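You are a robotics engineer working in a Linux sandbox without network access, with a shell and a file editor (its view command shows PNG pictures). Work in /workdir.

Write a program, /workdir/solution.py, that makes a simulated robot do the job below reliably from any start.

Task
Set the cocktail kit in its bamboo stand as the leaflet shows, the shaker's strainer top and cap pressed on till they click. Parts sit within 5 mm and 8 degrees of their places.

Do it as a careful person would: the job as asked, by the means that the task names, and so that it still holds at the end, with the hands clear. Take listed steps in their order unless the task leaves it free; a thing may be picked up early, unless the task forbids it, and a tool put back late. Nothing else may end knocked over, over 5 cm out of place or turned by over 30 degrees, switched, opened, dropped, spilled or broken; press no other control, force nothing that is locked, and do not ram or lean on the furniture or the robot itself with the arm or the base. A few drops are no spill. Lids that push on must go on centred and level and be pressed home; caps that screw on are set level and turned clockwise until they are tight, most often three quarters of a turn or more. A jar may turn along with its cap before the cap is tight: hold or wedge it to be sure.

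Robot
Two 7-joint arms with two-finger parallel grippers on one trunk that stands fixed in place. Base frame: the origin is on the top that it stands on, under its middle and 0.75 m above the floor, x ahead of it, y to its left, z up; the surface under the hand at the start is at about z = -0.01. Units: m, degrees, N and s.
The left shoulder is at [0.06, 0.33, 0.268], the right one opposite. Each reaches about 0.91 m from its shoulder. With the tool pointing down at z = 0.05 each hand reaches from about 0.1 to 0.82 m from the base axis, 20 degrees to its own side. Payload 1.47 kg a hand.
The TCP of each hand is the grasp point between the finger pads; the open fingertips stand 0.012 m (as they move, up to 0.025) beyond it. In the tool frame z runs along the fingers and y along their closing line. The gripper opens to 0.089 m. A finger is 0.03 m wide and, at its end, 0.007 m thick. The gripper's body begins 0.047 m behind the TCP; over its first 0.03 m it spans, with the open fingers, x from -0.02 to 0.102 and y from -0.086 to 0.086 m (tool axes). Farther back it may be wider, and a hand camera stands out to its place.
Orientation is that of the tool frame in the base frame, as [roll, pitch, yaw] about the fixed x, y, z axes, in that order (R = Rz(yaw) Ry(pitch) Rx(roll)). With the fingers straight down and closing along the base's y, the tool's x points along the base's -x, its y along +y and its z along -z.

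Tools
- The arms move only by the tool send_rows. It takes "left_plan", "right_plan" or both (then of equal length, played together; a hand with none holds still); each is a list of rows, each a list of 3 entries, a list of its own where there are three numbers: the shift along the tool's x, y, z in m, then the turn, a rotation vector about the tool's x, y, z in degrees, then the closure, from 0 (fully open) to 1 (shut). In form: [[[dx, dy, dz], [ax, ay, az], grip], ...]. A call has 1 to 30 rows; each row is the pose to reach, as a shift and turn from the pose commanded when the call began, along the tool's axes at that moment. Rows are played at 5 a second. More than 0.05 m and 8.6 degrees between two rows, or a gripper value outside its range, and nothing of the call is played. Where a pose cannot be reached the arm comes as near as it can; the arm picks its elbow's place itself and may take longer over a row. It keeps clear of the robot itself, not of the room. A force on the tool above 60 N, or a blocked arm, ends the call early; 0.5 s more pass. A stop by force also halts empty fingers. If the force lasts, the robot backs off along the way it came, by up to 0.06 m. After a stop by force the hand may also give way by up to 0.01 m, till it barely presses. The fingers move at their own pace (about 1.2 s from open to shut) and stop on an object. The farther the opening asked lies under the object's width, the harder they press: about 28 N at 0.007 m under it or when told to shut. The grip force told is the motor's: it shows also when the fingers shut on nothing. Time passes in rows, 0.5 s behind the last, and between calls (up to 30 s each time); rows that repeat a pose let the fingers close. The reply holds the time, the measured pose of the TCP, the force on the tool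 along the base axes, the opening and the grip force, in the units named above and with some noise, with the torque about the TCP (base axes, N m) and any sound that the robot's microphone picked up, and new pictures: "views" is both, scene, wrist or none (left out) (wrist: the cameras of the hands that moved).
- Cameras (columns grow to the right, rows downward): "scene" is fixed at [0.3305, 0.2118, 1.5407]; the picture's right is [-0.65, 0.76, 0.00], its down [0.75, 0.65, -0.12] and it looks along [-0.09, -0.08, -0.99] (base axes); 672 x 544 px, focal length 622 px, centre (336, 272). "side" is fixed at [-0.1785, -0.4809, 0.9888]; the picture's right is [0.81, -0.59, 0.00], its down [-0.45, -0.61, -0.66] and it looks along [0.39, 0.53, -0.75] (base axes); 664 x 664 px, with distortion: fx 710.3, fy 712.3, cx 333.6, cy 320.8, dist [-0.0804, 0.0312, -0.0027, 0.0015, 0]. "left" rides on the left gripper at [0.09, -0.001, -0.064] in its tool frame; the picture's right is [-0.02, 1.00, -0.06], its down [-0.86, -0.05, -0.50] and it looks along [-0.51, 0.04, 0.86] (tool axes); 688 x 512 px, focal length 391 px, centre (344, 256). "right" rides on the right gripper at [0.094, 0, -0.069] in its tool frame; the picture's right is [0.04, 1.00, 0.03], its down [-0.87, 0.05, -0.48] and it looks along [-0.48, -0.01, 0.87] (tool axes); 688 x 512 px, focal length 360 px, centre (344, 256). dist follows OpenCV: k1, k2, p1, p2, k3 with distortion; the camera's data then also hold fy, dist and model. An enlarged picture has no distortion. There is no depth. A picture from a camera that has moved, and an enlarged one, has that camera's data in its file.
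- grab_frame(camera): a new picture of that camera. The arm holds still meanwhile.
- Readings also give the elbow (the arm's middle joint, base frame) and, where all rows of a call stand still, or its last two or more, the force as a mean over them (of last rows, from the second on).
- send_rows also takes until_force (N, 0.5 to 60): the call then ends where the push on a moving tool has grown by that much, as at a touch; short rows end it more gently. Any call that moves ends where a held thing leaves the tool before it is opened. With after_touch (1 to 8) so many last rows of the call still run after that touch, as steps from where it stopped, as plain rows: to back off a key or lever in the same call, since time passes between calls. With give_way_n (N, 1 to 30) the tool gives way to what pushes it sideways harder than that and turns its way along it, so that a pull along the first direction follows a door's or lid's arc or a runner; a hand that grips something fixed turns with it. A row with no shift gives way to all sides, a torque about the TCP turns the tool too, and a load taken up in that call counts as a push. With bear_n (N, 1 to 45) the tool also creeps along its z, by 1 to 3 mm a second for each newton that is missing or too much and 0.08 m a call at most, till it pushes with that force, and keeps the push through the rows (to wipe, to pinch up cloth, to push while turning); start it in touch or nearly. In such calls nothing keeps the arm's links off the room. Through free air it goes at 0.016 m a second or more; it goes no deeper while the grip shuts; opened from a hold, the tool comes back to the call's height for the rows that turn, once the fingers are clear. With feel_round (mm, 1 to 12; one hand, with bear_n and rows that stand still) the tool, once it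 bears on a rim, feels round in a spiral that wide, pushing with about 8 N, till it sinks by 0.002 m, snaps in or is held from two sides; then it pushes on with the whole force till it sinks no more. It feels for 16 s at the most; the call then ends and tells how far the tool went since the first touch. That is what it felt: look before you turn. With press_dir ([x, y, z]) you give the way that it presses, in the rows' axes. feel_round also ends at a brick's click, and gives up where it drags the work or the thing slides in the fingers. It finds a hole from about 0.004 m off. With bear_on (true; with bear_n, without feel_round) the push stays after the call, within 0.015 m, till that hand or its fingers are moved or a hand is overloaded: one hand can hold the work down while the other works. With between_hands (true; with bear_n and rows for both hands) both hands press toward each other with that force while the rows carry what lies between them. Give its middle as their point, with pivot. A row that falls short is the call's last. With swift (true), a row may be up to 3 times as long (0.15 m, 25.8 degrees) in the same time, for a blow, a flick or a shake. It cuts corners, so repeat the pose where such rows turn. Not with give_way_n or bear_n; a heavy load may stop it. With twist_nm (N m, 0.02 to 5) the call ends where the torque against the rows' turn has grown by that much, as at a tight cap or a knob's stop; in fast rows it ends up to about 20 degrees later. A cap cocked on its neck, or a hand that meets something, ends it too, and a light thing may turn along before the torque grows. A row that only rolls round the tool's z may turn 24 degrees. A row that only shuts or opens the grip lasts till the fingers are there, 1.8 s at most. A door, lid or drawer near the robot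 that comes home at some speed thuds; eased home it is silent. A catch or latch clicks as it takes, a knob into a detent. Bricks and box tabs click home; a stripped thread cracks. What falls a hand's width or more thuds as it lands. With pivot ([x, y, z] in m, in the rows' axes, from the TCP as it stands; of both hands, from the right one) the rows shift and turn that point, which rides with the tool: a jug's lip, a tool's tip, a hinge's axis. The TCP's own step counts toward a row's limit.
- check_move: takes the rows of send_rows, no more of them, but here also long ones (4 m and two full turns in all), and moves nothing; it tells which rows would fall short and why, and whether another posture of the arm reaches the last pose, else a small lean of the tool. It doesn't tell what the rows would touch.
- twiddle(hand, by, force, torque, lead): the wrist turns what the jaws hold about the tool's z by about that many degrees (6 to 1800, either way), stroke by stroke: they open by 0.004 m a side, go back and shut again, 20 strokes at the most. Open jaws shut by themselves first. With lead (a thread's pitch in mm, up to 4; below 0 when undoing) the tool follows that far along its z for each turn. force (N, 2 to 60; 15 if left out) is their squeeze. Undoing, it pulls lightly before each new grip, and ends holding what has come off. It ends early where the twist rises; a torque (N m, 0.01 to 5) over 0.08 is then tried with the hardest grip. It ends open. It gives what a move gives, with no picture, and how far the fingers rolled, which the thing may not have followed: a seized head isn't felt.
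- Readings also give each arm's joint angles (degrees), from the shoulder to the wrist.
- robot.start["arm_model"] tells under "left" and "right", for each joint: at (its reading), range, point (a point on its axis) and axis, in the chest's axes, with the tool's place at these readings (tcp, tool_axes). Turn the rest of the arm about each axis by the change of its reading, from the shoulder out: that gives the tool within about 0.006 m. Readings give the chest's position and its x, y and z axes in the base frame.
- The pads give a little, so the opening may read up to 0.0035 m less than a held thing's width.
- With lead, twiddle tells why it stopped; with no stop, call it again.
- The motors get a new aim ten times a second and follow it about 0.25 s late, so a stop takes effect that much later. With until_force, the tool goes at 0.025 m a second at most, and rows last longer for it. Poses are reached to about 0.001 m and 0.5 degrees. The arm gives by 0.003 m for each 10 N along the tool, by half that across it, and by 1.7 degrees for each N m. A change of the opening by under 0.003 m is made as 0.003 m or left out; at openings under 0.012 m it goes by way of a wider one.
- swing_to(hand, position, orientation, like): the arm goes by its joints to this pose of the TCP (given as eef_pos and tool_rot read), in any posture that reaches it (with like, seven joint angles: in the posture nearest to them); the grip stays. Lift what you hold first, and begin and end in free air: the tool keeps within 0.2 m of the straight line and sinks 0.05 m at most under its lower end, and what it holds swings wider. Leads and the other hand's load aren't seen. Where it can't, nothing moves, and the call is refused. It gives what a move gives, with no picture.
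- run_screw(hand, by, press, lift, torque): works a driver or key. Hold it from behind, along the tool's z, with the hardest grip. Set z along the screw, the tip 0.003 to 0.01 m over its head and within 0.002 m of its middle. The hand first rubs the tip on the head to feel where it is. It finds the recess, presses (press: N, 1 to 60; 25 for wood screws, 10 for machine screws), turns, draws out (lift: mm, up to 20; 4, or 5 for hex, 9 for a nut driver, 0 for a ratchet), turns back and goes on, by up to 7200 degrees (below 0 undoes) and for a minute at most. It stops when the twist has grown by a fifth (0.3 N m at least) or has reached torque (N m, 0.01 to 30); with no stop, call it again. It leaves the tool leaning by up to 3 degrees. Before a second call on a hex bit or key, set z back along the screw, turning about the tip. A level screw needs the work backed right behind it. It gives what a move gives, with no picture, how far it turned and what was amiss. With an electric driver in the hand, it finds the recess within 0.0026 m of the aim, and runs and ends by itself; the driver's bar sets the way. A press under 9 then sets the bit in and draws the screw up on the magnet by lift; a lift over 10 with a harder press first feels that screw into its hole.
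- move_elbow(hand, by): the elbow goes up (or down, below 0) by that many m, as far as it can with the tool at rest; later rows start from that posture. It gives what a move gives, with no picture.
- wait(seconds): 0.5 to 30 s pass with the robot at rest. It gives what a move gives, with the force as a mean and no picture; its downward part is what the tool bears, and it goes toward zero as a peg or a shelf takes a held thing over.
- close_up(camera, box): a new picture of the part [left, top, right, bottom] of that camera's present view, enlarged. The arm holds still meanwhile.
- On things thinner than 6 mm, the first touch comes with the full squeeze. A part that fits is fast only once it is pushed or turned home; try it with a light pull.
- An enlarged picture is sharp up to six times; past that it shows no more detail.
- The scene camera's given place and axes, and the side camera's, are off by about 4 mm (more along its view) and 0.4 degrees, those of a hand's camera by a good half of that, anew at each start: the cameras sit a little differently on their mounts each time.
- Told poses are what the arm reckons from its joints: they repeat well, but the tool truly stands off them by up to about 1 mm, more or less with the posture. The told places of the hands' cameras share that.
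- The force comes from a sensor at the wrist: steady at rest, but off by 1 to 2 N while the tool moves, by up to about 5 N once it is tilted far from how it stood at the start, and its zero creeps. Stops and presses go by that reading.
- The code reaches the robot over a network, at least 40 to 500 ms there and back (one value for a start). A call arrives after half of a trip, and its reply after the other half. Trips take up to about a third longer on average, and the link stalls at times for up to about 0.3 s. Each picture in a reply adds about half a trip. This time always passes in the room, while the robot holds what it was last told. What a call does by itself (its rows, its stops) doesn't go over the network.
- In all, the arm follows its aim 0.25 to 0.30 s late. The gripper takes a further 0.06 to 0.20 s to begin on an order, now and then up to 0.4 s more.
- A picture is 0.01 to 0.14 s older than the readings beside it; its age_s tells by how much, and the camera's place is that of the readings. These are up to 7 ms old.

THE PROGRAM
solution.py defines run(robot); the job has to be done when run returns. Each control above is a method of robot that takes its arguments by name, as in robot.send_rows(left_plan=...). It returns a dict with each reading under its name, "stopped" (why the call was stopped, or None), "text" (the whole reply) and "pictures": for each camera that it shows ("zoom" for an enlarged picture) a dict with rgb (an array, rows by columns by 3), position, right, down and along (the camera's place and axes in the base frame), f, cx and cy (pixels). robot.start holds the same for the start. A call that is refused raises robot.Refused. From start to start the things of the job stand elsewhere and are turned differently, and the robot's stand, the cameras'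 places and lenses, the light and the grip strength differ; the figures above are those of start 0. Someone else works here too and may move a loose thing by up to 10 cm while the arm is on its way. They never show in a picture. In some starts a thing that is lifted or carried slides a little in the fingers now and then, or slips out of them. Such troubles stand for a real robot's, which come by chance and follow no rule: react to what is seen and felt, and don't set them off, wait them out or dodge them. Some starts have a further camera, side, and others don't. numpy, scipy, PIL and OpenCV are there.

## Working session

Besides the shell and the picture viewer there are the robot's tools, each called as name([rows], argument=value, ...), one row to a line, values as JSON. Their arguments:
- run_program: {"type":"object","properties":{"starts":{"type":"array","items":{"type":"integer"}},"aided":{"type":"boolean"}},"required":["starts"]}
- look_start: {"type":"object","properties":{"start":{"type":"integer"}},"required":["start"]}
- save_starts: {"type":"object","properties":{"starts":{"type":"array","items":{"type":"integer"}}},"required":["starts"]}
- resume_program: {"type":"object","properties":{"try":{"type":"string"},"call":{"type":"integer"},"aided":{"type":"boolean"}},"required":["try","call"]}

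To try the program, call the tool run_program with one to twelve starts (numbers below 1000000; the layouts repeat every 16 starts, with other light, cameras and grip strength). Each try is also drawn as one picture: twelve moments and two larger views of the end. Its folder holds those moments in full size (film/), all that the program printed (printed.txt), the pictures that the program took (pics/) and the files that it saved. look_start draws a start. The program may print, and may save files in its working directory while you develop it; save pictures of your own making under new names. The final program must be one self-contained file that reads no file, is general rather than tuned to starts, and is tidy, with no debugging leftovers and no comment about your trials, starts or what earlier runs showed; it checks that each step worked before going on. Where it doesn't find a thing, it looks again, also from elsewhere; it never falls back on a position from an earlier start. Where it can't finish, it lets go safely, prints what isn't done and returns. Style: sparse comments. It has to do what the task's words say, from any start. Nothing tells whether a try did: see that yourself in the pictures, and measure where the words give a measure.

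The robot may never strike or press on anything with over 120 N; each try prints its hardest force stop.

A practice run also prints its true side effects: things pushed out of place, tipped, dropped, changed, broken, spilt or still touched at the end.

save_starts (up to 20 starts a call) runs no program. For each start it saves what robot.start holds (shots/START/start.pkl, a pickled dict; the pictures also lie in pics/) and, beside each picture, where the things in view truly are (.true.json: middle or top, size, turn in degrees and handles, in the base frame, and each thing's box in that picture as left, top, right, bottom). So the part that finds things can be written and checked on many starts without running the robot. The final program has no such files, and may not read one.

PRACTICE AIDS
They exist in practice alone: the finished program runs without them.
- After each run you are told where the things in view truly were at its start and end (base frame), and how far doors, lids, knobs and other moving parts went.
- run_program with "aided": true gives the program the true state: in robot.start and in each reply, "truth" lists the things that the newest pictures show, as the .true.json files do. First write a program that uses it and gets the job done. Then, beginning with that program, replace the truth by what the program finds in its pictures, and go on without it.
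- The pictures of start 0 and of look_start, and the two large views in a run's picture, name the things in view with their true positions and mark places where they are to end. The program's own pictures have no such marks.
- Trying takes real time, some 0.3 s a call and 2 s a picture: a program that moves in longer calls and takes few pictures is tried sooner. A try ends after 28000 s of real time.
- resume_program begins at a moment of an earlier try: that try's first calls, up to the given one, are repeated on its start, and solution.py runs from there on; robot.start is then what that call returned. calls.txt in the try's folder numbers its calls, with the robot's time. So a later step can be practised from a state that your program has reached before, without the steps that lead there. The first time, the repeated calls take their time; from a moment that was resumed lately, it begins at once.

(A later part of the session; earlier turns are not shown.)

```bash
cd /workdir && cat src/g_rig.py src/h_plan.py src/i_find.py
```

```text
# --------------------------------------------------------------- the robot

def lost_touch(reply):
    return "left the tool" in (reply["stopped"] or "")


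class Rig:
    """The robot's controls, in poses of the base frame."""

    def __init__(self, robot):
        self.robot = robot
        self.arms = {hand: Arm(robot.start, hand) for hand in HANDS}
        self.lenses = dict(robot.start["pictures"])
        self.fixed = [camera for camera in self.lenses if camera not in HANDS]
        self.fixes = {camera: np.eye(4) for camera in self.lenses}
        self.snapped = False

    def call(self, control, **arguments):
        try:
            reply = getattr(self.robot, control)(**arguments)
        except self.robot.Refused as refusal:
            raise Refusal(f"{control} was refused: {refusal}") from None
        self.snapped |= bool(re.search(r"heard:.*(snap|click)", reply["text"]))
        for hand, arm in self.arms.items():
            if hand + "_eef_pos" in reply:
                arm.pose = read_pose(reply, hand)
                arm.q = np.radians(reply[hand + "_joint angles"])
                arm.width = reply[hand + "_width"]
                arm.force = vec(*reply[hand + "_ft_force"])
                if gap(arm.aim, arm.pose)[0] > 0.006 + 0.001 * norm(arm.force):
                    arm.aim = arm.pose
        for arm in self.arms.values():
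            if len(arm.load) and arm.width < arm.opening + 0.0012:
                arm.aim, arm.load = arm.pose, NO_BALLS
                raise Failed("it slipped out of the fingers")
        return reply

    def rows(self, arm, poses, **options):
        """Plays the poses as rows; gives the last reply."""
        closure = float(np.clip(1 - arm.opening / OPEN, 0, 1))
        for i in range(0, len(poses), 30):
            steps = [inverse(arm.aim) @ T for T in poses[i:i + 30]]
            plan = [[step[:3, 3].tolist(), (turn_of(step[:3, :3]) / DEG).tolist(), closure] for step in steps]
            reply = self.call("send_rows", **{arm.hand + "_plan": plan}, **options)
            if lost_touch(reply):
                arm.aim = arm.pose
                return self.glide(arm, poses[-1], step=0.01, **options)
            if reply["stopped"]:
                passed = [T for a, b in zip([arm.aim] + poses[i:], poses[i:i + 30]) for T in line(a, b, 2e-4, 0.002)]
                arm.aim = min(passed, key=lambda T: np.dot(gap(T, arm.pose), (1, 0.05)))
                if gap(arm.aim, arm.pose)[0] > 0.004:
                    arm.aim = arm.pose
                break
            arm.aim = poses[i:i + 30][-1]
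        return reply

    def glide(self, arm, *goals, step=0.025, **options):
        poses, last = [], arm.aim
        for goal in goals:
            poses += line(last, goal, step, 7 * DEG)
            last = goal
        return self.rows(arm, poses, **options)

    def set_opening(self, arm, opening):
        arm.opening = min(opening, OPEN)
        return self.rows(arm, [arm.aim] * 2)

    def swing(self, arm, q):
        """Swings to a posture; tells whether the arm came near it."""
        goal = arm.forward(q)[0]
        if np.abs(arm.q - q).max() < 8 * DEG and sum(gap(arm.aim, goal)) < 0.002:
            return True
        angles = Rotation.from_matrix(goal[:3, :3]).as_euler("xyz", degrees=True)
        reply = self.call("swing_to", hand=arm.hand, position=goal[:3, 3].tolist(),
                          orientation=angles.tolist(), like=np.degrees(q).tolist())
        arm.aim = arm.pose if reply["stopped"] else goal
        if reply["stopped"] and not lost_touch(reply):
            raise Blocked(f"the {arm.hand} arm was {reply['stopped']}")
        return not reply["stopped"] and np.abs(arm.q - q).max() < 8 * DEG

    def wait(self, seconds):
        self.call("wait", seconds=seconds)

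    def camera(self, name):
        """Where a camera now is, as it is told."""
        if name in self.arms:
            return self.arms[name].pose @ self.arms[name].mount
        return camera_pose(self.lenses[name])

    def screens(self):
        return np.vstack([MAST] + [arm.balls() for arm in self.arms.values()])

    def look(self, name, points=None):
        """A new picture, enlarged round the points if any are given; None if they are out of sight."""
        window = None if points is None else self.window(name, points)
        if window is None and points is not None:
            return None
        height, width = self.lenses[name]["rgb"].shape[:2]
        if window is None or window[2] - window[0] > 0.88 * width or window[3] - window[1] > 0.88 * height:
            picture = self.call("grab_frame", camera=name)["pictures"][name]
        else:
            picture = self.call("close_up", camera=name, box=window)["pictures"]["zoom"]
        return View(name, picture, self.fixes[name], self.screens())

    def window(self, name, points):
        lens = self.lenses[name]
        size = vec(*lens["rgb"].shape[1::-1])
        local = apply(inverse(self.camera(name) @ self.fixes[name]), points)
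        local = local[local[:, 2] > 0.02]
        if not len(local):
            return None
        flat = local[:, :2] / local[:, 2:]
        if lens.get("dist") is not None:
            r2 = np.minimum((flat ** 2).sum(1, keepdims=True), 1)
            flat = flat * (1 + lens["dist"][0] * r2 + lens["dist"][1] * r2 ** 2)
        pixels = vec(lens["cx"], lens["cy"]) + lens["f"] * flat
        low, high = np.maximum(pixels.min(0), 0), np.minimum(pixels.max(0), size)
        if (high - low < 4).any():
            return None
        half = np.maximum(high - low, size / 6) / 2
        middle = np.clip((low + high) / 2, half, size - half)
        return [int(v) for v in (*(middle - half), *(middle + half))]


# ------------------------------------------------------- grasps and places

class Grip:
    """Where the pads may close on a part: heights along it, its width there and a price.

    sides are the directions that the hand may come from; reach is how far short of the point the pads lie.
    """

    def __init__(self, heights, width, cost=0.0, sides=None, offset=0.0, reach=0.0):
        self.points = [vec(0, offset, height) * MM for height in heights]
        self.width, self.cost, self.sides, self.reach = width * MM, cost, sides, reach * MM


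class Part:
    """Where a part goes and how it may be gripped, in mm at scale 1.

    mouth is the middle of the opening that takes it, on its base; depth is how far it sinks from there;
    turns is the number of turns about its axis that look alike.
    """

    def __init__(self, shape, base, mouth, depth, turns, grips):
        self.shape, self.base, self.name = shape, base, shape.name
        self.mouth, self.depth, self.turns, self.grips = vec(*mouth) * MM, depth * MM, turns, grips

    def above(self, base, height):
        """The part's pose at this height over the mouth."""
        return base.pose @ pose(self.mouth * base.scale + EZ * height)

    def offset(self, thing, base):
        """Where the thing's foot is, from the mouth."""
        return apply(inverse(self.above(base, 0)), thing.pose[:3, 3])

    def seated(self, base):
        return Thing(self.shape, self.above(base, -self.depth * base.scale), base.scale)


ROUND = 16
BY_EDGES, BY_FACES = (-EY, EY), (EX, -EX)
PARTS = (
    Part(TIN, STAND, (-95, 0, 48), 30, ROUND, [Grip([105], 59.2), Grip([70], 57, 1.5), Grip([12], 50.5, 1.5)]),
    Part(TOP, TIN, (0, 0, 105), 8.4, ROUND, [Grip([46], 32.6), Grip([8], 63, 1.5)]),
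    Part(CAP, TOP, (0, 0, 52), 14, ROUND, [Grip([18, 8], 38.5)]),
    Part(JIGGER, STAND, (-22, -25.5, 48), 14, ROUND, [Grip([88], 41.8), Grip([0], 33.8, 1.5)]),
    Part(MUDDLER, STAND, (-22, 30, 48), 38, ROUND, [Grip([105, 95, 85, 140], 19)]),
    Part(SPOON, STAND, (30, 30, 48), 38, 1, [Grip([126, 118, 110, 102, 94, 145], 5.2)]),
    Part(STRAINER, STAND, (95, 30, 48), 38, 1,
         [Grip([74, 69, 64, 59], 15, 0, BY_EDGES), Grip([124], 12.5, 0, BY_FACES, -5, 26)]),
    Part(OPENER, STAND, (72, -28, 48), 38, 2,
         [Grip([100, 90, 80, 70, 148], 38, 0, BY_EDGES), Grip([150], 2.5, 0, BY_FACES)]),
)
SPARE = 0.018
PARKS = np.radians([(a, b, 0, c, 0, c - b, -60) for a, b, c in
                    ((-50, -35, 80), (0, -40, 75), (65, -30, 85), (-150, -15, 95))])
ENTRY_GAPS = vec(0.015, 0.012, 0.03, 0.02)


class Grasp:
    """A tool pose in a part's own frame."""

    def __init__(self, grip, k, scale, side, slant, flip, corner=0.0, edge=0.0):
        self.point, self.width = grip.points[k] * scale, grip.width * scale
        z = -math.cos(slant) * EZ - math.sin(slant) * side
        x = flip * (math.cos(slant) * side - math.sin(slant) * EZ)
        on_pad = vec(0.015 * corner * edge, 0, fingertip(self.width) - 0.018 * (1 - edge) + grip.reach * scale)
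        self.pose = frame(self.point, z, x) @ pose(-on_pad)
        self.cost = grip.cost + 0.06 * k + 3 * edge ** 4
        self.opening = min(self.width + SPARE, OPEN)
        self.widths = [self.width + 0.006, self.opening]
        self.scrapes = False

    def load(self, thing):
        """Balls round the thing, in the tool's frame."""
        balls = []
        for P, half, radius in thing.at(inverse(self.pose)).solids():
            girth = math.hypot(*half[:2]) + radius
            end = EZ * max(half[2] - 0.4 * girth, 0)
            balls.append(place_balls(P, beads(-end, end, 1.1 * girth, 1 if girth > 0.01 else 3)))
        return np.vstack(balls)


class Way:
    """Postures that take an arm to a pose and away, with a posture for the other arm to wait in."""

    def __init__(self, cost, arm, grasp, T, postures, park):
        self.cost, self.arm, self.grasp, self.pose, self.postures, self.park = cost, arm, grasp, T, postures, park


def spins(T, count):
    return np.array([T @ upright((0, 0, 0), 2 * math.pi * k / count) for k in range(count)])


def hand_clear(arm, poses, room, widths, need=0.0015):
    return room.clearance(place_balls(poses, arm.hand_balls(widths))) > need


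def grasps_at_rest(arm, part, thing, room):
    """Each way to grip the thing where it lies, with the tool poses at which the hand has room."""
    up = thing.pose[2, :3]
    standing = abs(up[2]) > 0.9
    stances = spins(thing.pose, part.turns if standing else 1)
    found = []
    for grip, slant, flip in itertools.product(part.grips, np.arange(0, 181, 15) * DEG, (1, -1)):
        if standing:
            sides = grip.sides or [heading(a) for a in np.arange(0, 2 * math.pi / part.turns, 45 * DEG)]
        else:
            sides = [side for side in grip.sides or [heading(azimuth(up))] if side @ up > 0.3]
        for side, k in itertools.product(sides, range(len(grip.points))):
            x, _, z = up @ Grasp(grip, k, thing.scale, side, slant, flip).pose[:3, :3]
            if z > 0.05 or flip < 0 and math.sin(slant) < 0.1:
                continue
            corner = 0.0 if standing else np.clip(-1.7 * x, -1, 1)
            options = [Grasp(grip, k, thing.scale, side, slant, flip, corner, edge) for edge in np.arange(0, 0.8, 0.06)]
            poses = np.array([stances @ grasp.pose for grasp in options])
            clear = hand_clear(arm, poses, room, options[0].widths)
            height = thing.point(grip.points[k])[2] - room.floor
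            if not clear.any() and z < -0.98 and height < 0.006:
                options = [Grasp(grip, k, thing.scale, side, slant, flip, 0.0, 1 - height / 0.018)]
                options[0].scrapes = True
                poses = np.array([stances @ options[0].pose])
                clear = hand_clear(arm, pose(0.004 * EZ) @ poses, room, options[0].widths)
            if clear.any():
                i = clear.any(1).argmax()
                options[i].cost += 1.5 * slant if standing else abs(slant - 45 * DEG) + 0.8 * (flip < 0)
                found.append((options[i], poses[i, clear[i]]))
    return sorted(found, key=lambda each: each[0].cost)


def grasps_in_air(arm, part, scale):
    """The ways to take a part over from the other hand."""
    room = Room(-1, Thing(part.shape, np.eye(4), scale).solids())
    found = []
    for grip, slant, flip in itertools.product(part.grips, np.arange(0, 61, 15) * DEG, (1, -1)):
        k = int(np.argmax([point[2] for point in grip.points]))
        for side in grip.sides or [heading(a) for a in np.arange(8) * 45 * DEG]:
            grasp = Grasp(grip, k, scale, side, slant, flip)
            grasp.cost += slant
            if (flip > 0 or slant) and hand_clear(arm, grasp.pose, room, grasp.widths, 0.001):
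                found.append(grasp)
    return sorted(found, key=lambda grasp: grasp.cost)


def backed(T, distance, rise=0.0):
    return shifted(T, EZ * rise - T[:3, 2] * distance)


def pick_track(T):
    return [backed(T, 0.05, 0.06), backed(T, 0.04), T, backed(T, 0, 0.05), backed(T, 0, 0.1)]


def place_track(T, depth):
    return [backed(T, 0, depth + 0.08), backed(T, 0, depth + 0.04), backed(T, 0, depth), backed(T, 0, depth / 2),
            T, backed(T, 0.03), backed(T, 0.055), backed(T, 0.06, 0.04)]


class Planner:
    """Finds arms, grasps and postures for a part."""

    def __init__(self, arms):
        self.arms = arms
        self.parks = dict.fromkeys(arms, PARKS)

    def limit_parks(self, room):
        for hand, arm in self.arms.items():
            self.parks[hand] = PARKS[arm.gaps(PARKS, room, NO_BALLS)[:, :3].min(1) > 0.015]

    def park_for(self, arm, postures, load=NO_BALLS):
        """A posture in which the other arm is clear of these postures."""
        mate, bulk = self.arms[other(arm.hand)], arm.bulk(postures, load)
        parks = sorted(self.parks[mate.hand], key=lambda park: joint_distance(park, mate.q) > 0.3)
        return next((park for park in parks if ball_gap(mate.balls(park)[len(mate.column):], bulk) > 0.03), None)

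    def best_way(self, arm, grasp, poses, tracks, room, load):
        tracks = np.array(tracks)
        free = np.flatnonzero(hand_clear(arm, tracks, room, grasp.widths).all(1))
        if not len(free):
            return None
        ways = follow(arm, tracks[free], room, self.arms[other(arm.hand)].column, grasp.widths, load,
                      tries=max(5, 30 // len(free)), entry=ENTRY_GAPS)
        tight = 0.6 * ~hand_clear(arm, tracks[free], room, grasp.widths, 0.009 if len(load) else 0).all(1)
        for cost, i, postures in sorted(ways, key=lambda way: way[0] + tight[way[1]])[:12]:
            park = self.park_for(arm, postures, load)
            if park is not None:
                return Way(cost + tight[i], arm, grasp, poses[free[i]], postures, park)
        return None

    def pick(self, arm, grasp, poses, room):
        return self.best_way(arm, grasp, poses, [pick_track(T) for T in poses], room, NO_BALLS)

    def place(self, arm, grasp, part, goal, room):
        poses = spins(goal.pose, part.turns) @ grasp.pose
        tracks = [place_track(T, part.depth * goal.scale) for T in poses]
        return self.best_way(arm, grasp, poses, tracks, room, grasp.load(goal))

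    def touch(self, grasp, poses, room):
        """The best way for either hand to one of the poses."""
        ways = [way for arm in self.arms.values() if (way := self.pick(arm, grasp, poses, room))]
        if not ways:
            raise Failed("no hand can get at it")
        return min(ways, key=lambda way: way.cost)

    def lay(self, arm, grasp, thing, table, room):
        """A way to set the thing down on a free patch of the table, leaning as little as the hand allows."""
        spots = table.point(RANDOM.uniform(-1, 1, (200, 3)) * (0.53, 0.28, 0))
        spots = spots[room.solid_distance(spots) > thing.shape.length / 2 + 0.015]
        spots = spots[np.argsort(np.linalg.norm(spots - arm.base - 0.35 * EX, axis=1))[:12]]
        for lean, resting in itertools.product(np.radians((0, 12, 25, 45)), thing.shape.resting(0, thing.scale)):
            poses = []
            for spot, sign in itertools.product(spots, (1, -1)):
                leaning = resting.at(pose(rotation=turn(EX * lean * sign)) @ resting.pose)
                lift = room.floor - leaning.edges(EX * 100)[0][:, 2].min()
                for roll in spins(leaning.pose, 8 if thing.shape.turned else 1):
                    centred = shifted(roll, EZ * lift - leaning.middle * (1, 1, 0))
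                    poses.append(upright(spot * (1, 1, 0), RANDOM.uniform(0, 2 * math.pi)) @ centred @ grasp.pose)
            tracks = [place_track(T, 0.01) for T in poses]
            if way := self.best_way(arm, grasp, np.array(poses), tracks, room, grasp.load(thing)):
                return way
        raise Failed("found no place to put it down")

    def handover(self, giver, given, taken, thing, room):
        """Ways for both arms to one pose of the thing in mid-air, or None."""
        taker = self.arms[other(giver.hand)]
        hands = [place_balls(np.array([backed(grasp.pose, d) for d in (0, 0.02, 0.04)]), arm.hand_balls(grasp.widths))
                 for arm, grasp in ((giver, given), (taker, taken))]
        if ball_gap(hands[0].reshape(-1, 4), hands[1].reshape(-1, 4)) < 0.012:
            return None
        spots = RANDOM.uniform((0.25, -0.12, 0.22), (0.55, 0.12, 0.48), (1500, 3))
        meets = np.array([pose(spot - R @ taken.point, R)
                          for spot, R in zip(spots, Rotation.random(len(spots), RANDOM).as_matrix())])
        ease = sum((meets @ grasp.pose)[:, :3, 2] @ unit(vec(0.3, 0, -0.15) - arm.base)
                   for arm, grasp in ((giver, given), (taker, taken)))
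        meets = meets[np.argsort(-ease)[:80]]
        gives = follow(giver, [[backed(T, d) for d in (0, 0.04, 0.08, 0.12)] for T in meets @ given.pose],
                       room, taker.column, given.widths, given.load(thing), tries=3)
        takes = follow(taker, [[backed(T, d) for d in (0.12, 0.08, 0.04, 0)] for T in meets @ taken.pose],
                       room, giver.column, taken.widths, NO_BALLS, tries=3)
        pairs = sorted(((a[0] + b[0], a[1], a[2], b[2]) for a in gives for b in takes if a[1] == b[1]),
                       key=lambda pair: pair[0])
        for cost, i, giving, taking in pairs[:20]:
            park = self.park_for(giver, giving, given.load(thing))
            apart = min(ball_gap(giver.shape(giving)[0], taker.balls(taking[-1])).min(),
                        ball_gap(taker.shape(taking)[0], giver.balls(giving[0])).min())
            if park is not None and apart > 0.04:
                return (Way(cost / 2, giver, given, meets[i] @ given.pose, giving, park),
                        Way(cost / 2, taker, taken, meets[i] @ taken.pose, taking, None))
        return None

    def takeovers(self, arm, part, goal, room):
        """Ways for this arm to place the part after taking it over, the best first."""
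        ways = []
        for grasp in grasps_in_air(arm, part, goal.scale):
            if len(ways) < 14:
                ways += filter(None, [self.place(arm, grasp, part, goal, room)])
        return sorted(ways, key=lambda way: way.cost + way.grasp.cost)

    def transfer(self, part, thing, goal, room_with, room_without):
        """The best way to pick the thing up, and the other hand's grasp if it has to take it over."""
        picks, direct = [], []
        for grasp, poses in grasps_at_rest(self.arms["right"], part, thing, room_with):
            if direct and grasp.cost + 1.3 > min(direct)[0]:
                break
            for arm in self.arms.values():
                pick = self.pick(arm, grasp, poses, room_with)
                place = pick and self.place(arm, grasp, part, goal, room_without)
                picks += filter(None, [pick])
                if place:
                    direct.append((grasp.cost + pick.cost + place.cost, len(picks) - 1))
        best, index = min(direct, default=(math.inf, None))
        note("direct", best)  #DEV
        if best > HANDOVER_COST + 2:
            picks_by_cost = sorted(picks, key=lambda way: way.cost + way.grasp.cost)
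            pairs = [(pick.cost + pick.grasp.cost + place.cost + place.grasp.cost, pick, place)
                     for hand, arm in self.arms.items() for place in self.takeovers(arm, part, goal, room_without)
                     for pick in picks_by_cost if pick.arm is not arm]
            for cost, pick, place in sorted(pairs, key=lambda pair: pair[0]):
                if cost + HANDOVER_COST < best and self.handover(pick.arm, pick.grasp, place.grasp, thing, room_without):
                    note("handover", cost)  #DEV
                    return pick, place.grasp
        if index is None:
            raise Failed(f"found no way to take the {part.name} to its place")
        return picks[index], None


HANDOVER_COST = 1.8


# ---------------------------------------------------------- finding things

BINS = 8


class Traces:
    """How well some views agree on level edges, by place and direction, on a grid over the table."""

    def __init__(self, views, area, step, hiding=()):
        self.low, self.step = area.min(0)[:2], step
        x, y = (np.arange(a, b, step) for a, b in zip(self.low, area.max(0)))
        self.cells = np.stack(np.broadcast_arrays(x[:, None], y, 0), -1)
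        self.masks = {view: view.free.copy() for view in views if view.eye[2] > 0.2}
        for (view, mask), thing in itertools.product(self.masks.items(), hiding):
            outline = np.clip(view.project(thing.edges(view.eye)[0]), -1e4, 1e4)
            cv2.fillConvexPoly(mask, cv2.convexHull(outline.astype(np.int32)), 0)
        self.levels = {}

    def level(self, k):
        if k not in self.levels:
            total = np.zeros((BINS, *self.cells.shape[:2]), np.float32)
            witnesses = np.ones_like(total[0])
            for view, mask in self.masks.items():
                pixels, runs, strength = view.edgels
                points, ahead = (view.on_level(p, k * self.step)[:, :2] for p in (pixels, pixels + runs))
                bins = np.floor(np.arctan2(*(ahead - points).T[::-1]) * BINS / math.pi).astype(int)
                i, j = np.round((points - self.low) / self.step).astype(int).T
                on = (i >= 0) & (j >= 0) & (i < total.shape[1]) & (j < total.shape[2])
                marks = np.zeros_like(total)
                marks[(bins[on, None] + (0, 1)) % BINS, i[on, None], j[on, None]] = strength[on, None]
                seen = sample(cv2.erode(mask, None, iterations=2), view.project(self.cells + k * self.step * EZ))
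                witnesses += seen
                for sheet, mark in zip(total, marks):
                    wide = np.maximum(mark, 0.75 * cv2.dilate(mark, None))
                    sheet += seen * (wide - 0.7 * cv2.blur(wide, (15, 15)))
            self.levels[k] = total / witnesses
        return self.levels[k]

    def match(self, thing, yaws):
        """For each cell, how well the thing's outline fits with its middle there, and at which yaw."""
        points, tangents = thing.edges(thing.middle + vec(0.01, 0, 1))
        flat = np.flatnonzero(np.abs(tangents[:, 2]) < 0.5)
        flat = flat[np.linspace(0, len(flat) - 1, 64).astype(int)]
        arms, angles = points[flat] - thing.middle, np.arctan2(tangents[flat, 1], tangents[flat, 0])
        sheets = [self.level(round(z / self.step)) for z in points[flat, 2]]
        rows, columns = self.cells.shape[:2]
        best, best_yaw = np.zeros((2, rows, columns), np.float32)
        for yaw in yaws:
            total = np.zeros_like(best)
            offsets = np.round(arms @ turn(EZ * yaw).T / self.step).astype(int)
            bins = np.round((angles + yaw) * BINS / math.pi).astype(int) % BINS
            for sheet, (i, j, _), b in zip(sheets, offsets, bins):
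                if abs(i) < rows and abs(j) < columns:
                    total[max(-i, 0):rows - i, max(-j, 0):columns - j] += sheet[b, max(i, 0):rows + i, max(j, 0):columns + j]
            best_yaw[total > best] = yaw
            best = np.maximum(best, total)
        return best / len(flat), best_yaw

    def guesses(self, thing):
        """The likeliest places for a thing that rests as this one does, each with its merit."""
        turns = 1 if thing.is_round else math.ceil(4 * thing.radius / self.step)
        merit, yaws = self.match(thing, np.arange(turns) * 2 * math.pi / turns)
        peaks = np.argwhere((merit == ndimage.maximum_filter(merit, 7)) & (merit > 0.05))
        centred = shifted(thing.pose, -thing.middle * (1, 1, 0))
        return [(merit[i, j], thing.at(upright(self.cells[i, j], yaws[i, j]) @ centred))
                for i, j in peaks[np.argsort(-merit[tuple(peaks.T)])[:200]]]


def best_views(views, thing, room, count=4):
    def worth(view):
        points = thing.edges(view.eye)[0][::6]
        return (view.shows(points) & room.shows(view.eye, points)).mean() ** 2 / view.pixel_size(thing.middle)

    return sorted(views, key=worth, reverse=True)[:count]


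def on_top_of(table, points):
    return (np.abs(apply(inverse(table.pose), points)[..., :2]) < TABLE.corners[-1, :2]).all()


def has_room(thing, known):
    """Whether the thing would be on the table and not inside another one."""
    points = thing.edges(thing.middle + EZ)[0]
    if TABLE in known and not on_top_of(known[TABLE], points):
        return False
    room = Room(-1, [solid for shape in known if shape is not TABLE for solid in known[shape].solids()])
    return (room.solid_distance(np.vstack([points, (points + thing.middle) / 2]), 0.01) < 0).mean() < 0.15


def search(traces, thing, known, doubt, count=4):
    """The best fits of a thing that rests as this one does, anywhere on the traces' grid."""
    room = Room(-1, [solid for shape in known if shape not in (TABLE, REST) for solid in known[shape].solids()])
    ways = on_table(traces.step, 0 if thing.is_round else 1.5 * traces.step / thing.radius, 2 * doubt,
                    scale=0.03 * (doubt > MM))
    possible = ((merit, guess) for merit, guess in traces.guesses(thing) if has_room(guess, known))
    fits = []
    for merit, guess in itertools.islice(possible, count):
        if fits and merit < 0.7 * fits[0].merit:
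            break
        fits.append(Fit(guess, best_views(traces.masks, guess, room), ways, room=room, doubt=doubt, starts=8))
        fits[-1].merit = merit
    return fits
```

```bash
cd /workdir && cat src/j_work.py src/k_scout.py
```

```text
# ---------------------------------------------------- moving and looking

LOOK_GAPS = vec(0.04, 0.04, 0.04, 0.035)


def looking_at(arm, point, direction, distance, roll):
    """The tool pose that shows the point from this direction, above the fingers in the picture."""
    camera = frame(point + direction * distance, -direction, np.cross(EZ, direction))
    return camera @ pose(rotation=turn(EZ * roll) @ turn(EX * -8 * DEG)) @ inverse(arm.mount)


class Bench:
    """The robot among the things that it knows of."""

    def __init__(self, robot):
        self.rig = Rig(robot)
        self.arms = self.rig.arms
        self.planner = Planner(self.arms)
        self.things = {}
        self.unknown = []
        self.floor = 0.0

    def mate(self, arm):
        return self.arms[other(arm.hand)]

    def room(self, *without, extra=()):
        things = [thing for shape, thing in self.things.items() if shape not in (TABLE, *without)] + list(extra)
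        return Room(self.floor, [solid for thing in things for solid in thing.solids()])

    def obstacles(self, *without):
        things = [thing for shape, thing in self.things.items() if shape not in (TABLE, *without)]
        return Room(self.floor, [solid for thing in things for solid in thing.solids()] + self.unknown)

    def steer(self, arm, *goals):
        """Moves a hand straight through the goals, as far as its joints allow."""
        q, poses = arm.q, []
        for T in (T for a, b in zip((arm.aim, *goals), goals) for T in line(a, b, 0.02, 7 * DEG)):
            (q,), (reached,) = arm.solve(T, q)
            if not reached or arm.slack(q) < min(JOINT_SLACK / 2, arm.slack(arm.q)):
                break
            poses.append(T)
        if poses:
            self.rig.rows(arm, poses)

    def travel(self, arm, goal):
        """Swings the arm to a posture round everything in the way."""
        refusals = 0
        for _ in range(14):
            path = find_path(arm, goal, self.obstacles(), self.mate(arm).bulk(), detour=refusals > 1)
            if path is None:
                break
            stops = [q for a, b in zip([arm.q] + path, path) for q in short_swings(arm, a, b)]
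            if refusals % 2:
                stops.insert(0, (arm.q + stops[0]) / 2)
            try:
                if all(self.rig.swing(arm, q) for q in stops) or np.allclose(arm.aim, arm.forward(goal)):
                    return
            except Refusal:
                note("refused")  #DEV
                refusals += 1
        raise Blocked(f"the {arm.hand} arm found no way")

    def park(self, arm):
        for posture in self.planner.parks[arm.hand]:
            try:
                return self.travel(arm, posture)
            except Blocked:
                continue

    def enter(self, way):
        """Takes an arm to the beginning of its way, with the other arm out of it."""
        arm, mate = way.arm, self.mate(way.arm)
        try:
            swept = arm.bulk(np.vstack([np.linspace(arm.q, way.postures[0], 8)[2:], way.postures[2::2]]))
            if ball_gap(mate.bulk()[len(mate.column):], swept) < 0.03:
                self.travel(mate, way.park)
            self.travel(arm, way.postures[0])
        except Blocked:
            self.park(arm)
            self.travel(mate, way.park)
            self.travel(arm, way.postures[0])
        if np.abs(arm.q - way.postures[0]).max() > 8 * DEG and not self.can_follow(arm, arm.forward(way.postures)):
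            raise Blocked(f"the {arm.hand} arm came in another posture")

    def can_follow(self, arm, track):
        return bool(follow(arm, [track], self.obstacles(), self.mate(arm).bulk(), start=arm.q))

    def watch(self, arm, points, prefer, avoid=NO_BALLS, distances=(0.24, 0.34), tilts=(35, 50, 65), without=()):
        """Takes a hand's camera to where it sees the points; prefer prices the direction that it looks from."""
        room, middle = self.obstacles(), points.mean(0)
        others = np.vstack([self.mate(arm).bulk(), avoid])
        screens, sight_room = np.vstack([MAST, avoid if len(avoid) else others]), self.room(*without)
        spots = []
        for bearing, tilt, distance in itertools.product(np.arange(16) * 22.5 * DEG, np.radians(tilts), distances):
            direction = math.cos(tilt) * EZ + math.sin(tilt) * heading(bearing)
            eye = middle + direction * distance
            share = (sight_room.shows(eye, points) & ~screened(eye, points, screens)).mean()
            if share > 0.5:
                spots.append((prefer(direction) + 8 * (1 - share) + 4 * distance, direction, distance))
        spots.sort(key=lambda spot: spot[0])
        best = []
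        for i in range(0, len(spots), 16):
            if best and spots[i][0] + 0.8 > best[0][0]:
                break
            options = [(cost, looking_at(arm, middle, direction, distance, roll))
                       for cost, direction, distance in spots[i:i + 16] for roll in np.arange(6) * 60 * DEG]
            ways = follow(arm, [[T] for _, T in options], room, others, tries=3, entry=LOOK_GAPS)
            best = sorted(best + [(cost + options[k][0], q[0]) for cost, k, q in ways], key=lambda way: way[0])
        for _, q in best[:12:4]:
            try:
                self.travel(arm, q)
                self.rig.wait(0.5)
                return True
            except Blocked:
                continue
        return False

    def look_at_stand(self, points, near, extra=()):
        """Two views of the points, each camera corrected so that the stand is seen where it is."""
        stand, room = self.things[STAND], self.room(STAND, extra=extra)
        ways = freedom(np.eye(3) * 1.2 * MM, np.eye(3) * 0.25 * DEG)
        patch = near * (1, 1, 0) + EZ * stand.point(EZ * STAND_TOP)[2] + 0.055 * np.array([EX, EY, -EX, -EY])
        views = []
        for camera in (*HANDS, *self.rig.fixed):
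            if len(views) < 2 and (view := self.rig.look(camera, np.vstack([points, patch]))):
                fit = Fit(stand, [view], ways, near, room=room)
                note("  anchor", view.camera, fit.score, fit.share, fit.steps)  #DEV
                if fit.score > 0.55:
                    view.pose = stand.pose @ inverse(fit.thing.pose) @ view.pose
                    views.append(view)
        if not views:
            raise Shifted("the stand is not where it was")
        return views


# ------------------------------------------------------ knowing the table

LOOSE = (TIN, TOP, JIGGER, STRAINER, OPENER, MUDDLER, SPOON, REST, CAP)
PART_OF = {part.shape: part for part in PARTS}
CROSS = np.array([EX, EY, -EX, -EY])
DOUBT = 0.7 * MM


def is_seen(fit):
    return fit.score > (0.42 if fit.thing.shape is REST else 0.58)


class Scout(Bench):
    """Finds the things on the table, and finds them again."""

    def survey(self):
        self.floor = -0.005
        self.unknown = [box((0.25, -1, 0), (1.5, 1, 0.31)), box((-0.5, -1, 0), (0.25, 1, 0.12))]
        for arm in self.arms.values():
            self.steer(arm, backed(arm.aim, 0, max(0.44 - arm.aim[2, 3], 0)))
        for arm in self.arms.values():
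            self.park(arm)
        views = [self.rig.look(camera) for camera in self.rig.lenses]
        for attempt in range(4):
            self.find_table(views)
            views += self.overview(0.06 * attempt)
            self.find_table(views)
            for shape, step in ((STAND, 0.007), (LEAFLET, 0.012)):
                traces = Traces(views, self.things[TABLE].corners(), step)
                self.things.pop(shape, None)
                self.adopt([fit for scale in (0.93, 1, 1.07)
                            for fit in search(traces, shape.resting(self.floor, scale)[0], self.things, 0.002)])
            if STAND in self.things and (LEAFLET in self.things or attempt):
                break
        else:
            raise Failed("the stand was not found")
        if LEAFLET in self.things:
            del self.unknown[0]
            self.unknown[0] = box((-0.5, -1, 0), (1.5, 1, 0.115))
        self.planner.limit_parks(self.obstacles())
        views += self.calibrate(views)
        del self.unknown[-len(SURROUNDINGS) - 1]
        self.find_loose(views, self.things[TABLE].corners())
        for shape in LOOSE:
            if shape not in self.things:
                self.find_loose(views + self.overview(0.08), self.things[TABLE].corners())

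    def find_table(self, views):
        traces = Traces(views, np.array([(-0.6, -1.15), (1.25, 1.15)]), 0.02)
        for _, table in traces.guesses(TABLE.resting(self.floor, 1)[0]):
            if all(on_top_of(table, arm.base) for arm in self.arms.values()):
                note("table", table.middle, azimuth(table.pose[:3, 0]) / DEG)  #DEV
                self.things[TABLE] = table
                self.unknown[2:] = place_solids(table.pose, SURROUNDINGS, MM)
                return
        raise Failed("the table was not found")

    def overview(self, scatter):
        """Pictures of the whole table."""
        spots = [(x, y, 0.02) for x in (-0.38, 0, 0.38) for y in (-0.13, 0.13)]
        spots = self.things[TABLE].point(spots + RANDOM.uniform(-1, 1, (6, 3)) * (scatter, scatter, 0))
        spots = spots[np.argsort(spots[:, 1])]
        views = []
        for arm, own in zip(self.arms.values(), (spots[3:], spots[2::-1])):
            self.park(self.mate(arm))
            for spot in own:
                if self.watch(arm, spot + 0.08 * CROSS, lambda d: -8 * d[2], distances=(0.5,), tilts=(8, 20, 30, 45),
                              without=tuple(self.things)):
                    views.append(self.rig.look(arm.hand))
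        self.park(self.arms["right"])
        return views + [self.rig.look(camera) for camera in self.rig.fixed if scatter]

    def look_round(self, points, frame_points, distances):
        """Pictures of some points from the fixed cameras and, by each hand, from two sides."""
        views, sides = [], []
        for arm in self.arms.values():
            self.park(self.mate(arm))
            for _ in range(2):
                if self.watch(arm, points, lambda d: sum(3 * d @ side for side in sides) + RANDOM.uniform(0, 0.3),
                              distances=distances, tilts=(20, 35)):
                    views.append(self.rig.look(arm.hand, frame_points))
                    sides.append(unit(self.rig.camera(arm.hand)[:3, 3] - points.mean(0)) * (1, 1, 0))
        self.park(self.arms["right"])
        return list(filter(None, views + [self.rig.look(camera, frame_points) for camera in self.rig.fixed]))

    def calibrate(self, far_views):
        """Measures the stand and the cameras' errors against each other; gives the new views."""
        stand, views = self.things[STAND], []
        marks = stand.point([(x, y, 0.052) for x in (-0.12, 0, 0.12) for y in (-0.04, 0.04)])
        for _ in range(3):
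            views += self.look_round(marks, stand.corners(0.015), (0.3, 0.38))
            stand = Fit(stand, best_views(views + far_views, stand, self.room(STAND)),
                        on_table(0.003, DEG, 0.004, scale=0.02), doubt=0.002).thing
            if result := calibrate(stand, views + far_views):
                self.things[STAND], self.floor = result[0], result[0].pose[2, 3]
                self.things[TABLE].pose[2, 3] = self.floor
                self.rig.fixes.update(result[1])
                for view in views + far_views:
                    view.pose = view.told @ self.rig.fixes[view.camera]
                return views
        raise Failed("the stand could not be measured")

    def adopt(self, fits):
        best = best_fit(fits)
        note("found", [f"{fit.thing.shape.name} {fit.score:.2f}+{fit.bonus:.2f} {np.round(fit.thing.middle * 1e3)} {fit.thing.pose[2, 1:3].round(1)}" for fit in sorted(fits, key=lambda fit: -fit.score - fit.bonus)[:2]])  #DEV
        if best and is_seen(best):
            self.things[best.thing.shape] = best.thing

    def find_loose(self, views, area):
        """Looks for each thing whose place is not known."""
        traces = Traces(views, area, 0.003, [self.things[shape] for shape in (STAND, LEAFLET) if shape in self.things])
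        for shape in LOOSE:
            if shape not in self.things:
                fits = self.fits_in_cradle(views) if shape is REST else self.fits_in_place(PART_OF[shape], views, DOUBT)
                for k, resting in enumerate(shape.resting(self.floor, self.things[STAND].scale)):
                    for fit in search(traces, resting, self.things, DOUBT):
                        fit.bonus = 0.04 * (k == 0)
                        fits.append(fit)
                self.adopt(fits)

    def fits_in_cradle(self, views):
        """Fits of the tool rest with the muddler in its cradle; the tools hide its ends."""
        fits = []
        if muddler := self.things.get(MUDDLER):
            along = heading(azimuth(muddler.pose[:3, 2]))
            for sign, slide in itertools.product((1, -1), (-0.016, 0, 0.016)):
                T = upright(muddler.middle * (1, 1, 0) + along * slide + EZ * self.floor, azimuth(along) + sign * 90 * DEG)
                guess = Thing(REST, T @ pose(EX * CRADLE * muddler.scale), muddler.scale)
                ways = freedom([along * 0.005, EZ * MM], [EZ * 2 * DEG])
                fits.append(Fit(guess, best_views(views, guess, self.room()), ways, muddler.middle, 8, self.room(), DOUBT))
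                fits[-1].bonus = 0.12
        return fits

    def fits_in_place(self, part, views, doubt=0.0, spin=np.eye(4)):
        """Fits of a part in its opening, from home to barely in."""
        fits = []
        if base := self.things.get(part.base):
            room, seated = self.room(part.shape), part.seated(base)
            ways = on_table(1.5 * MM, 0 if part.shape.turned else 6 * DEG, 2.5 * MM, 1.5 * DEG)
            views = best_views(views, seated, room)
            for rise in np.arange(0, part.depth * base.scale, 0.007):
                fits.append(Fit(seated.at(shifted(seated.pose @ spin, EZ * rise)), views, ways, room=room, doubt=doubt))
                fits[-1].bonus = 0.04 * (rise == 0)
        return fits

    def sits(self, part):
        """Whether the part was last seen in its place."""
        if part.shape not in self.things or part.base not in self.things:
            return False
        thing, seated = self.things[part.shape], part.seated(self.things[part.base])
        return gap(thing.pose, seated.pose)[0] < 0.0045 and between(thing.pose[:3, 2], seated.pose[:3, 2]) < 6 * DEG

    def review(self, views):
        """Follows the stand if it was moved, and forgets the things that are no longer where they were."""
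        stand, settled = self.things[STAND], [part.shape for part in PARTS if self.sits(part)]
        for shape in (STAND, *LOOSE):
            if (thing := self.things.get(shape)) and shape not in settled:
                room = self.room(shape)
                fit = Fit(thing, best_views(views, thing, room), on_table(0.002, DEG), room=room, doubt=DOUBT)
                if fit.share > 0.5 and not is_seen(fit):
                    note("lost", shape.name, fit.score)  #DEV
                    del self.things[shape]
                elif is_seen(fit) and gap(fit.thing.pose, thing.pose)[0] > 0.0015:
                    self.things[shape] = fit.thing
        if STAND not in self.things:
            traces = Traces(views, stand.corners(0.15), 0.005)
            self.adopt(search(traces, STAND.resting(self.floor, stand.scale)[0], {}, DOUBT))
        new = self.things.get(STAND, stand)
        self.things[STAND] = stand.at(upright((*new.pose[:2, 3], self.floor), azimuth(new.pose[:3, 0])))
        for shape in settled:
            self.things[shape].pose = self.things[STAND].pose @ inverse(stand.pose) @ self.things[shape].pose

    def look_again(self, near):
        """Brings what is known round a place up to date."""
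        near = vec(*near[:2], self.floor)
        views = self.look_round(near + 0.07 * CROSS + 0.055 * EZ, near + 0.25 * CROSS, (0.38,))
        self.review(views)
        self.find_loose(views, near + 0.3 * CROSS)
        keep("again", views, *(thing for shape, thing in self.things.items() if shape in LOOSE))  #DEV

    def refind(self, shape, near):
        if near is not None:
            self.look_again(near)
        for scatter in (0.03, 0.1):
            if shape not in self.things:
                views = self.overview(scatter)
                self.review(views)
                self.find_loose(views, self.things[TABLE].corners())
        if shape not in self.things:
            raise Failed("it was not found")
```

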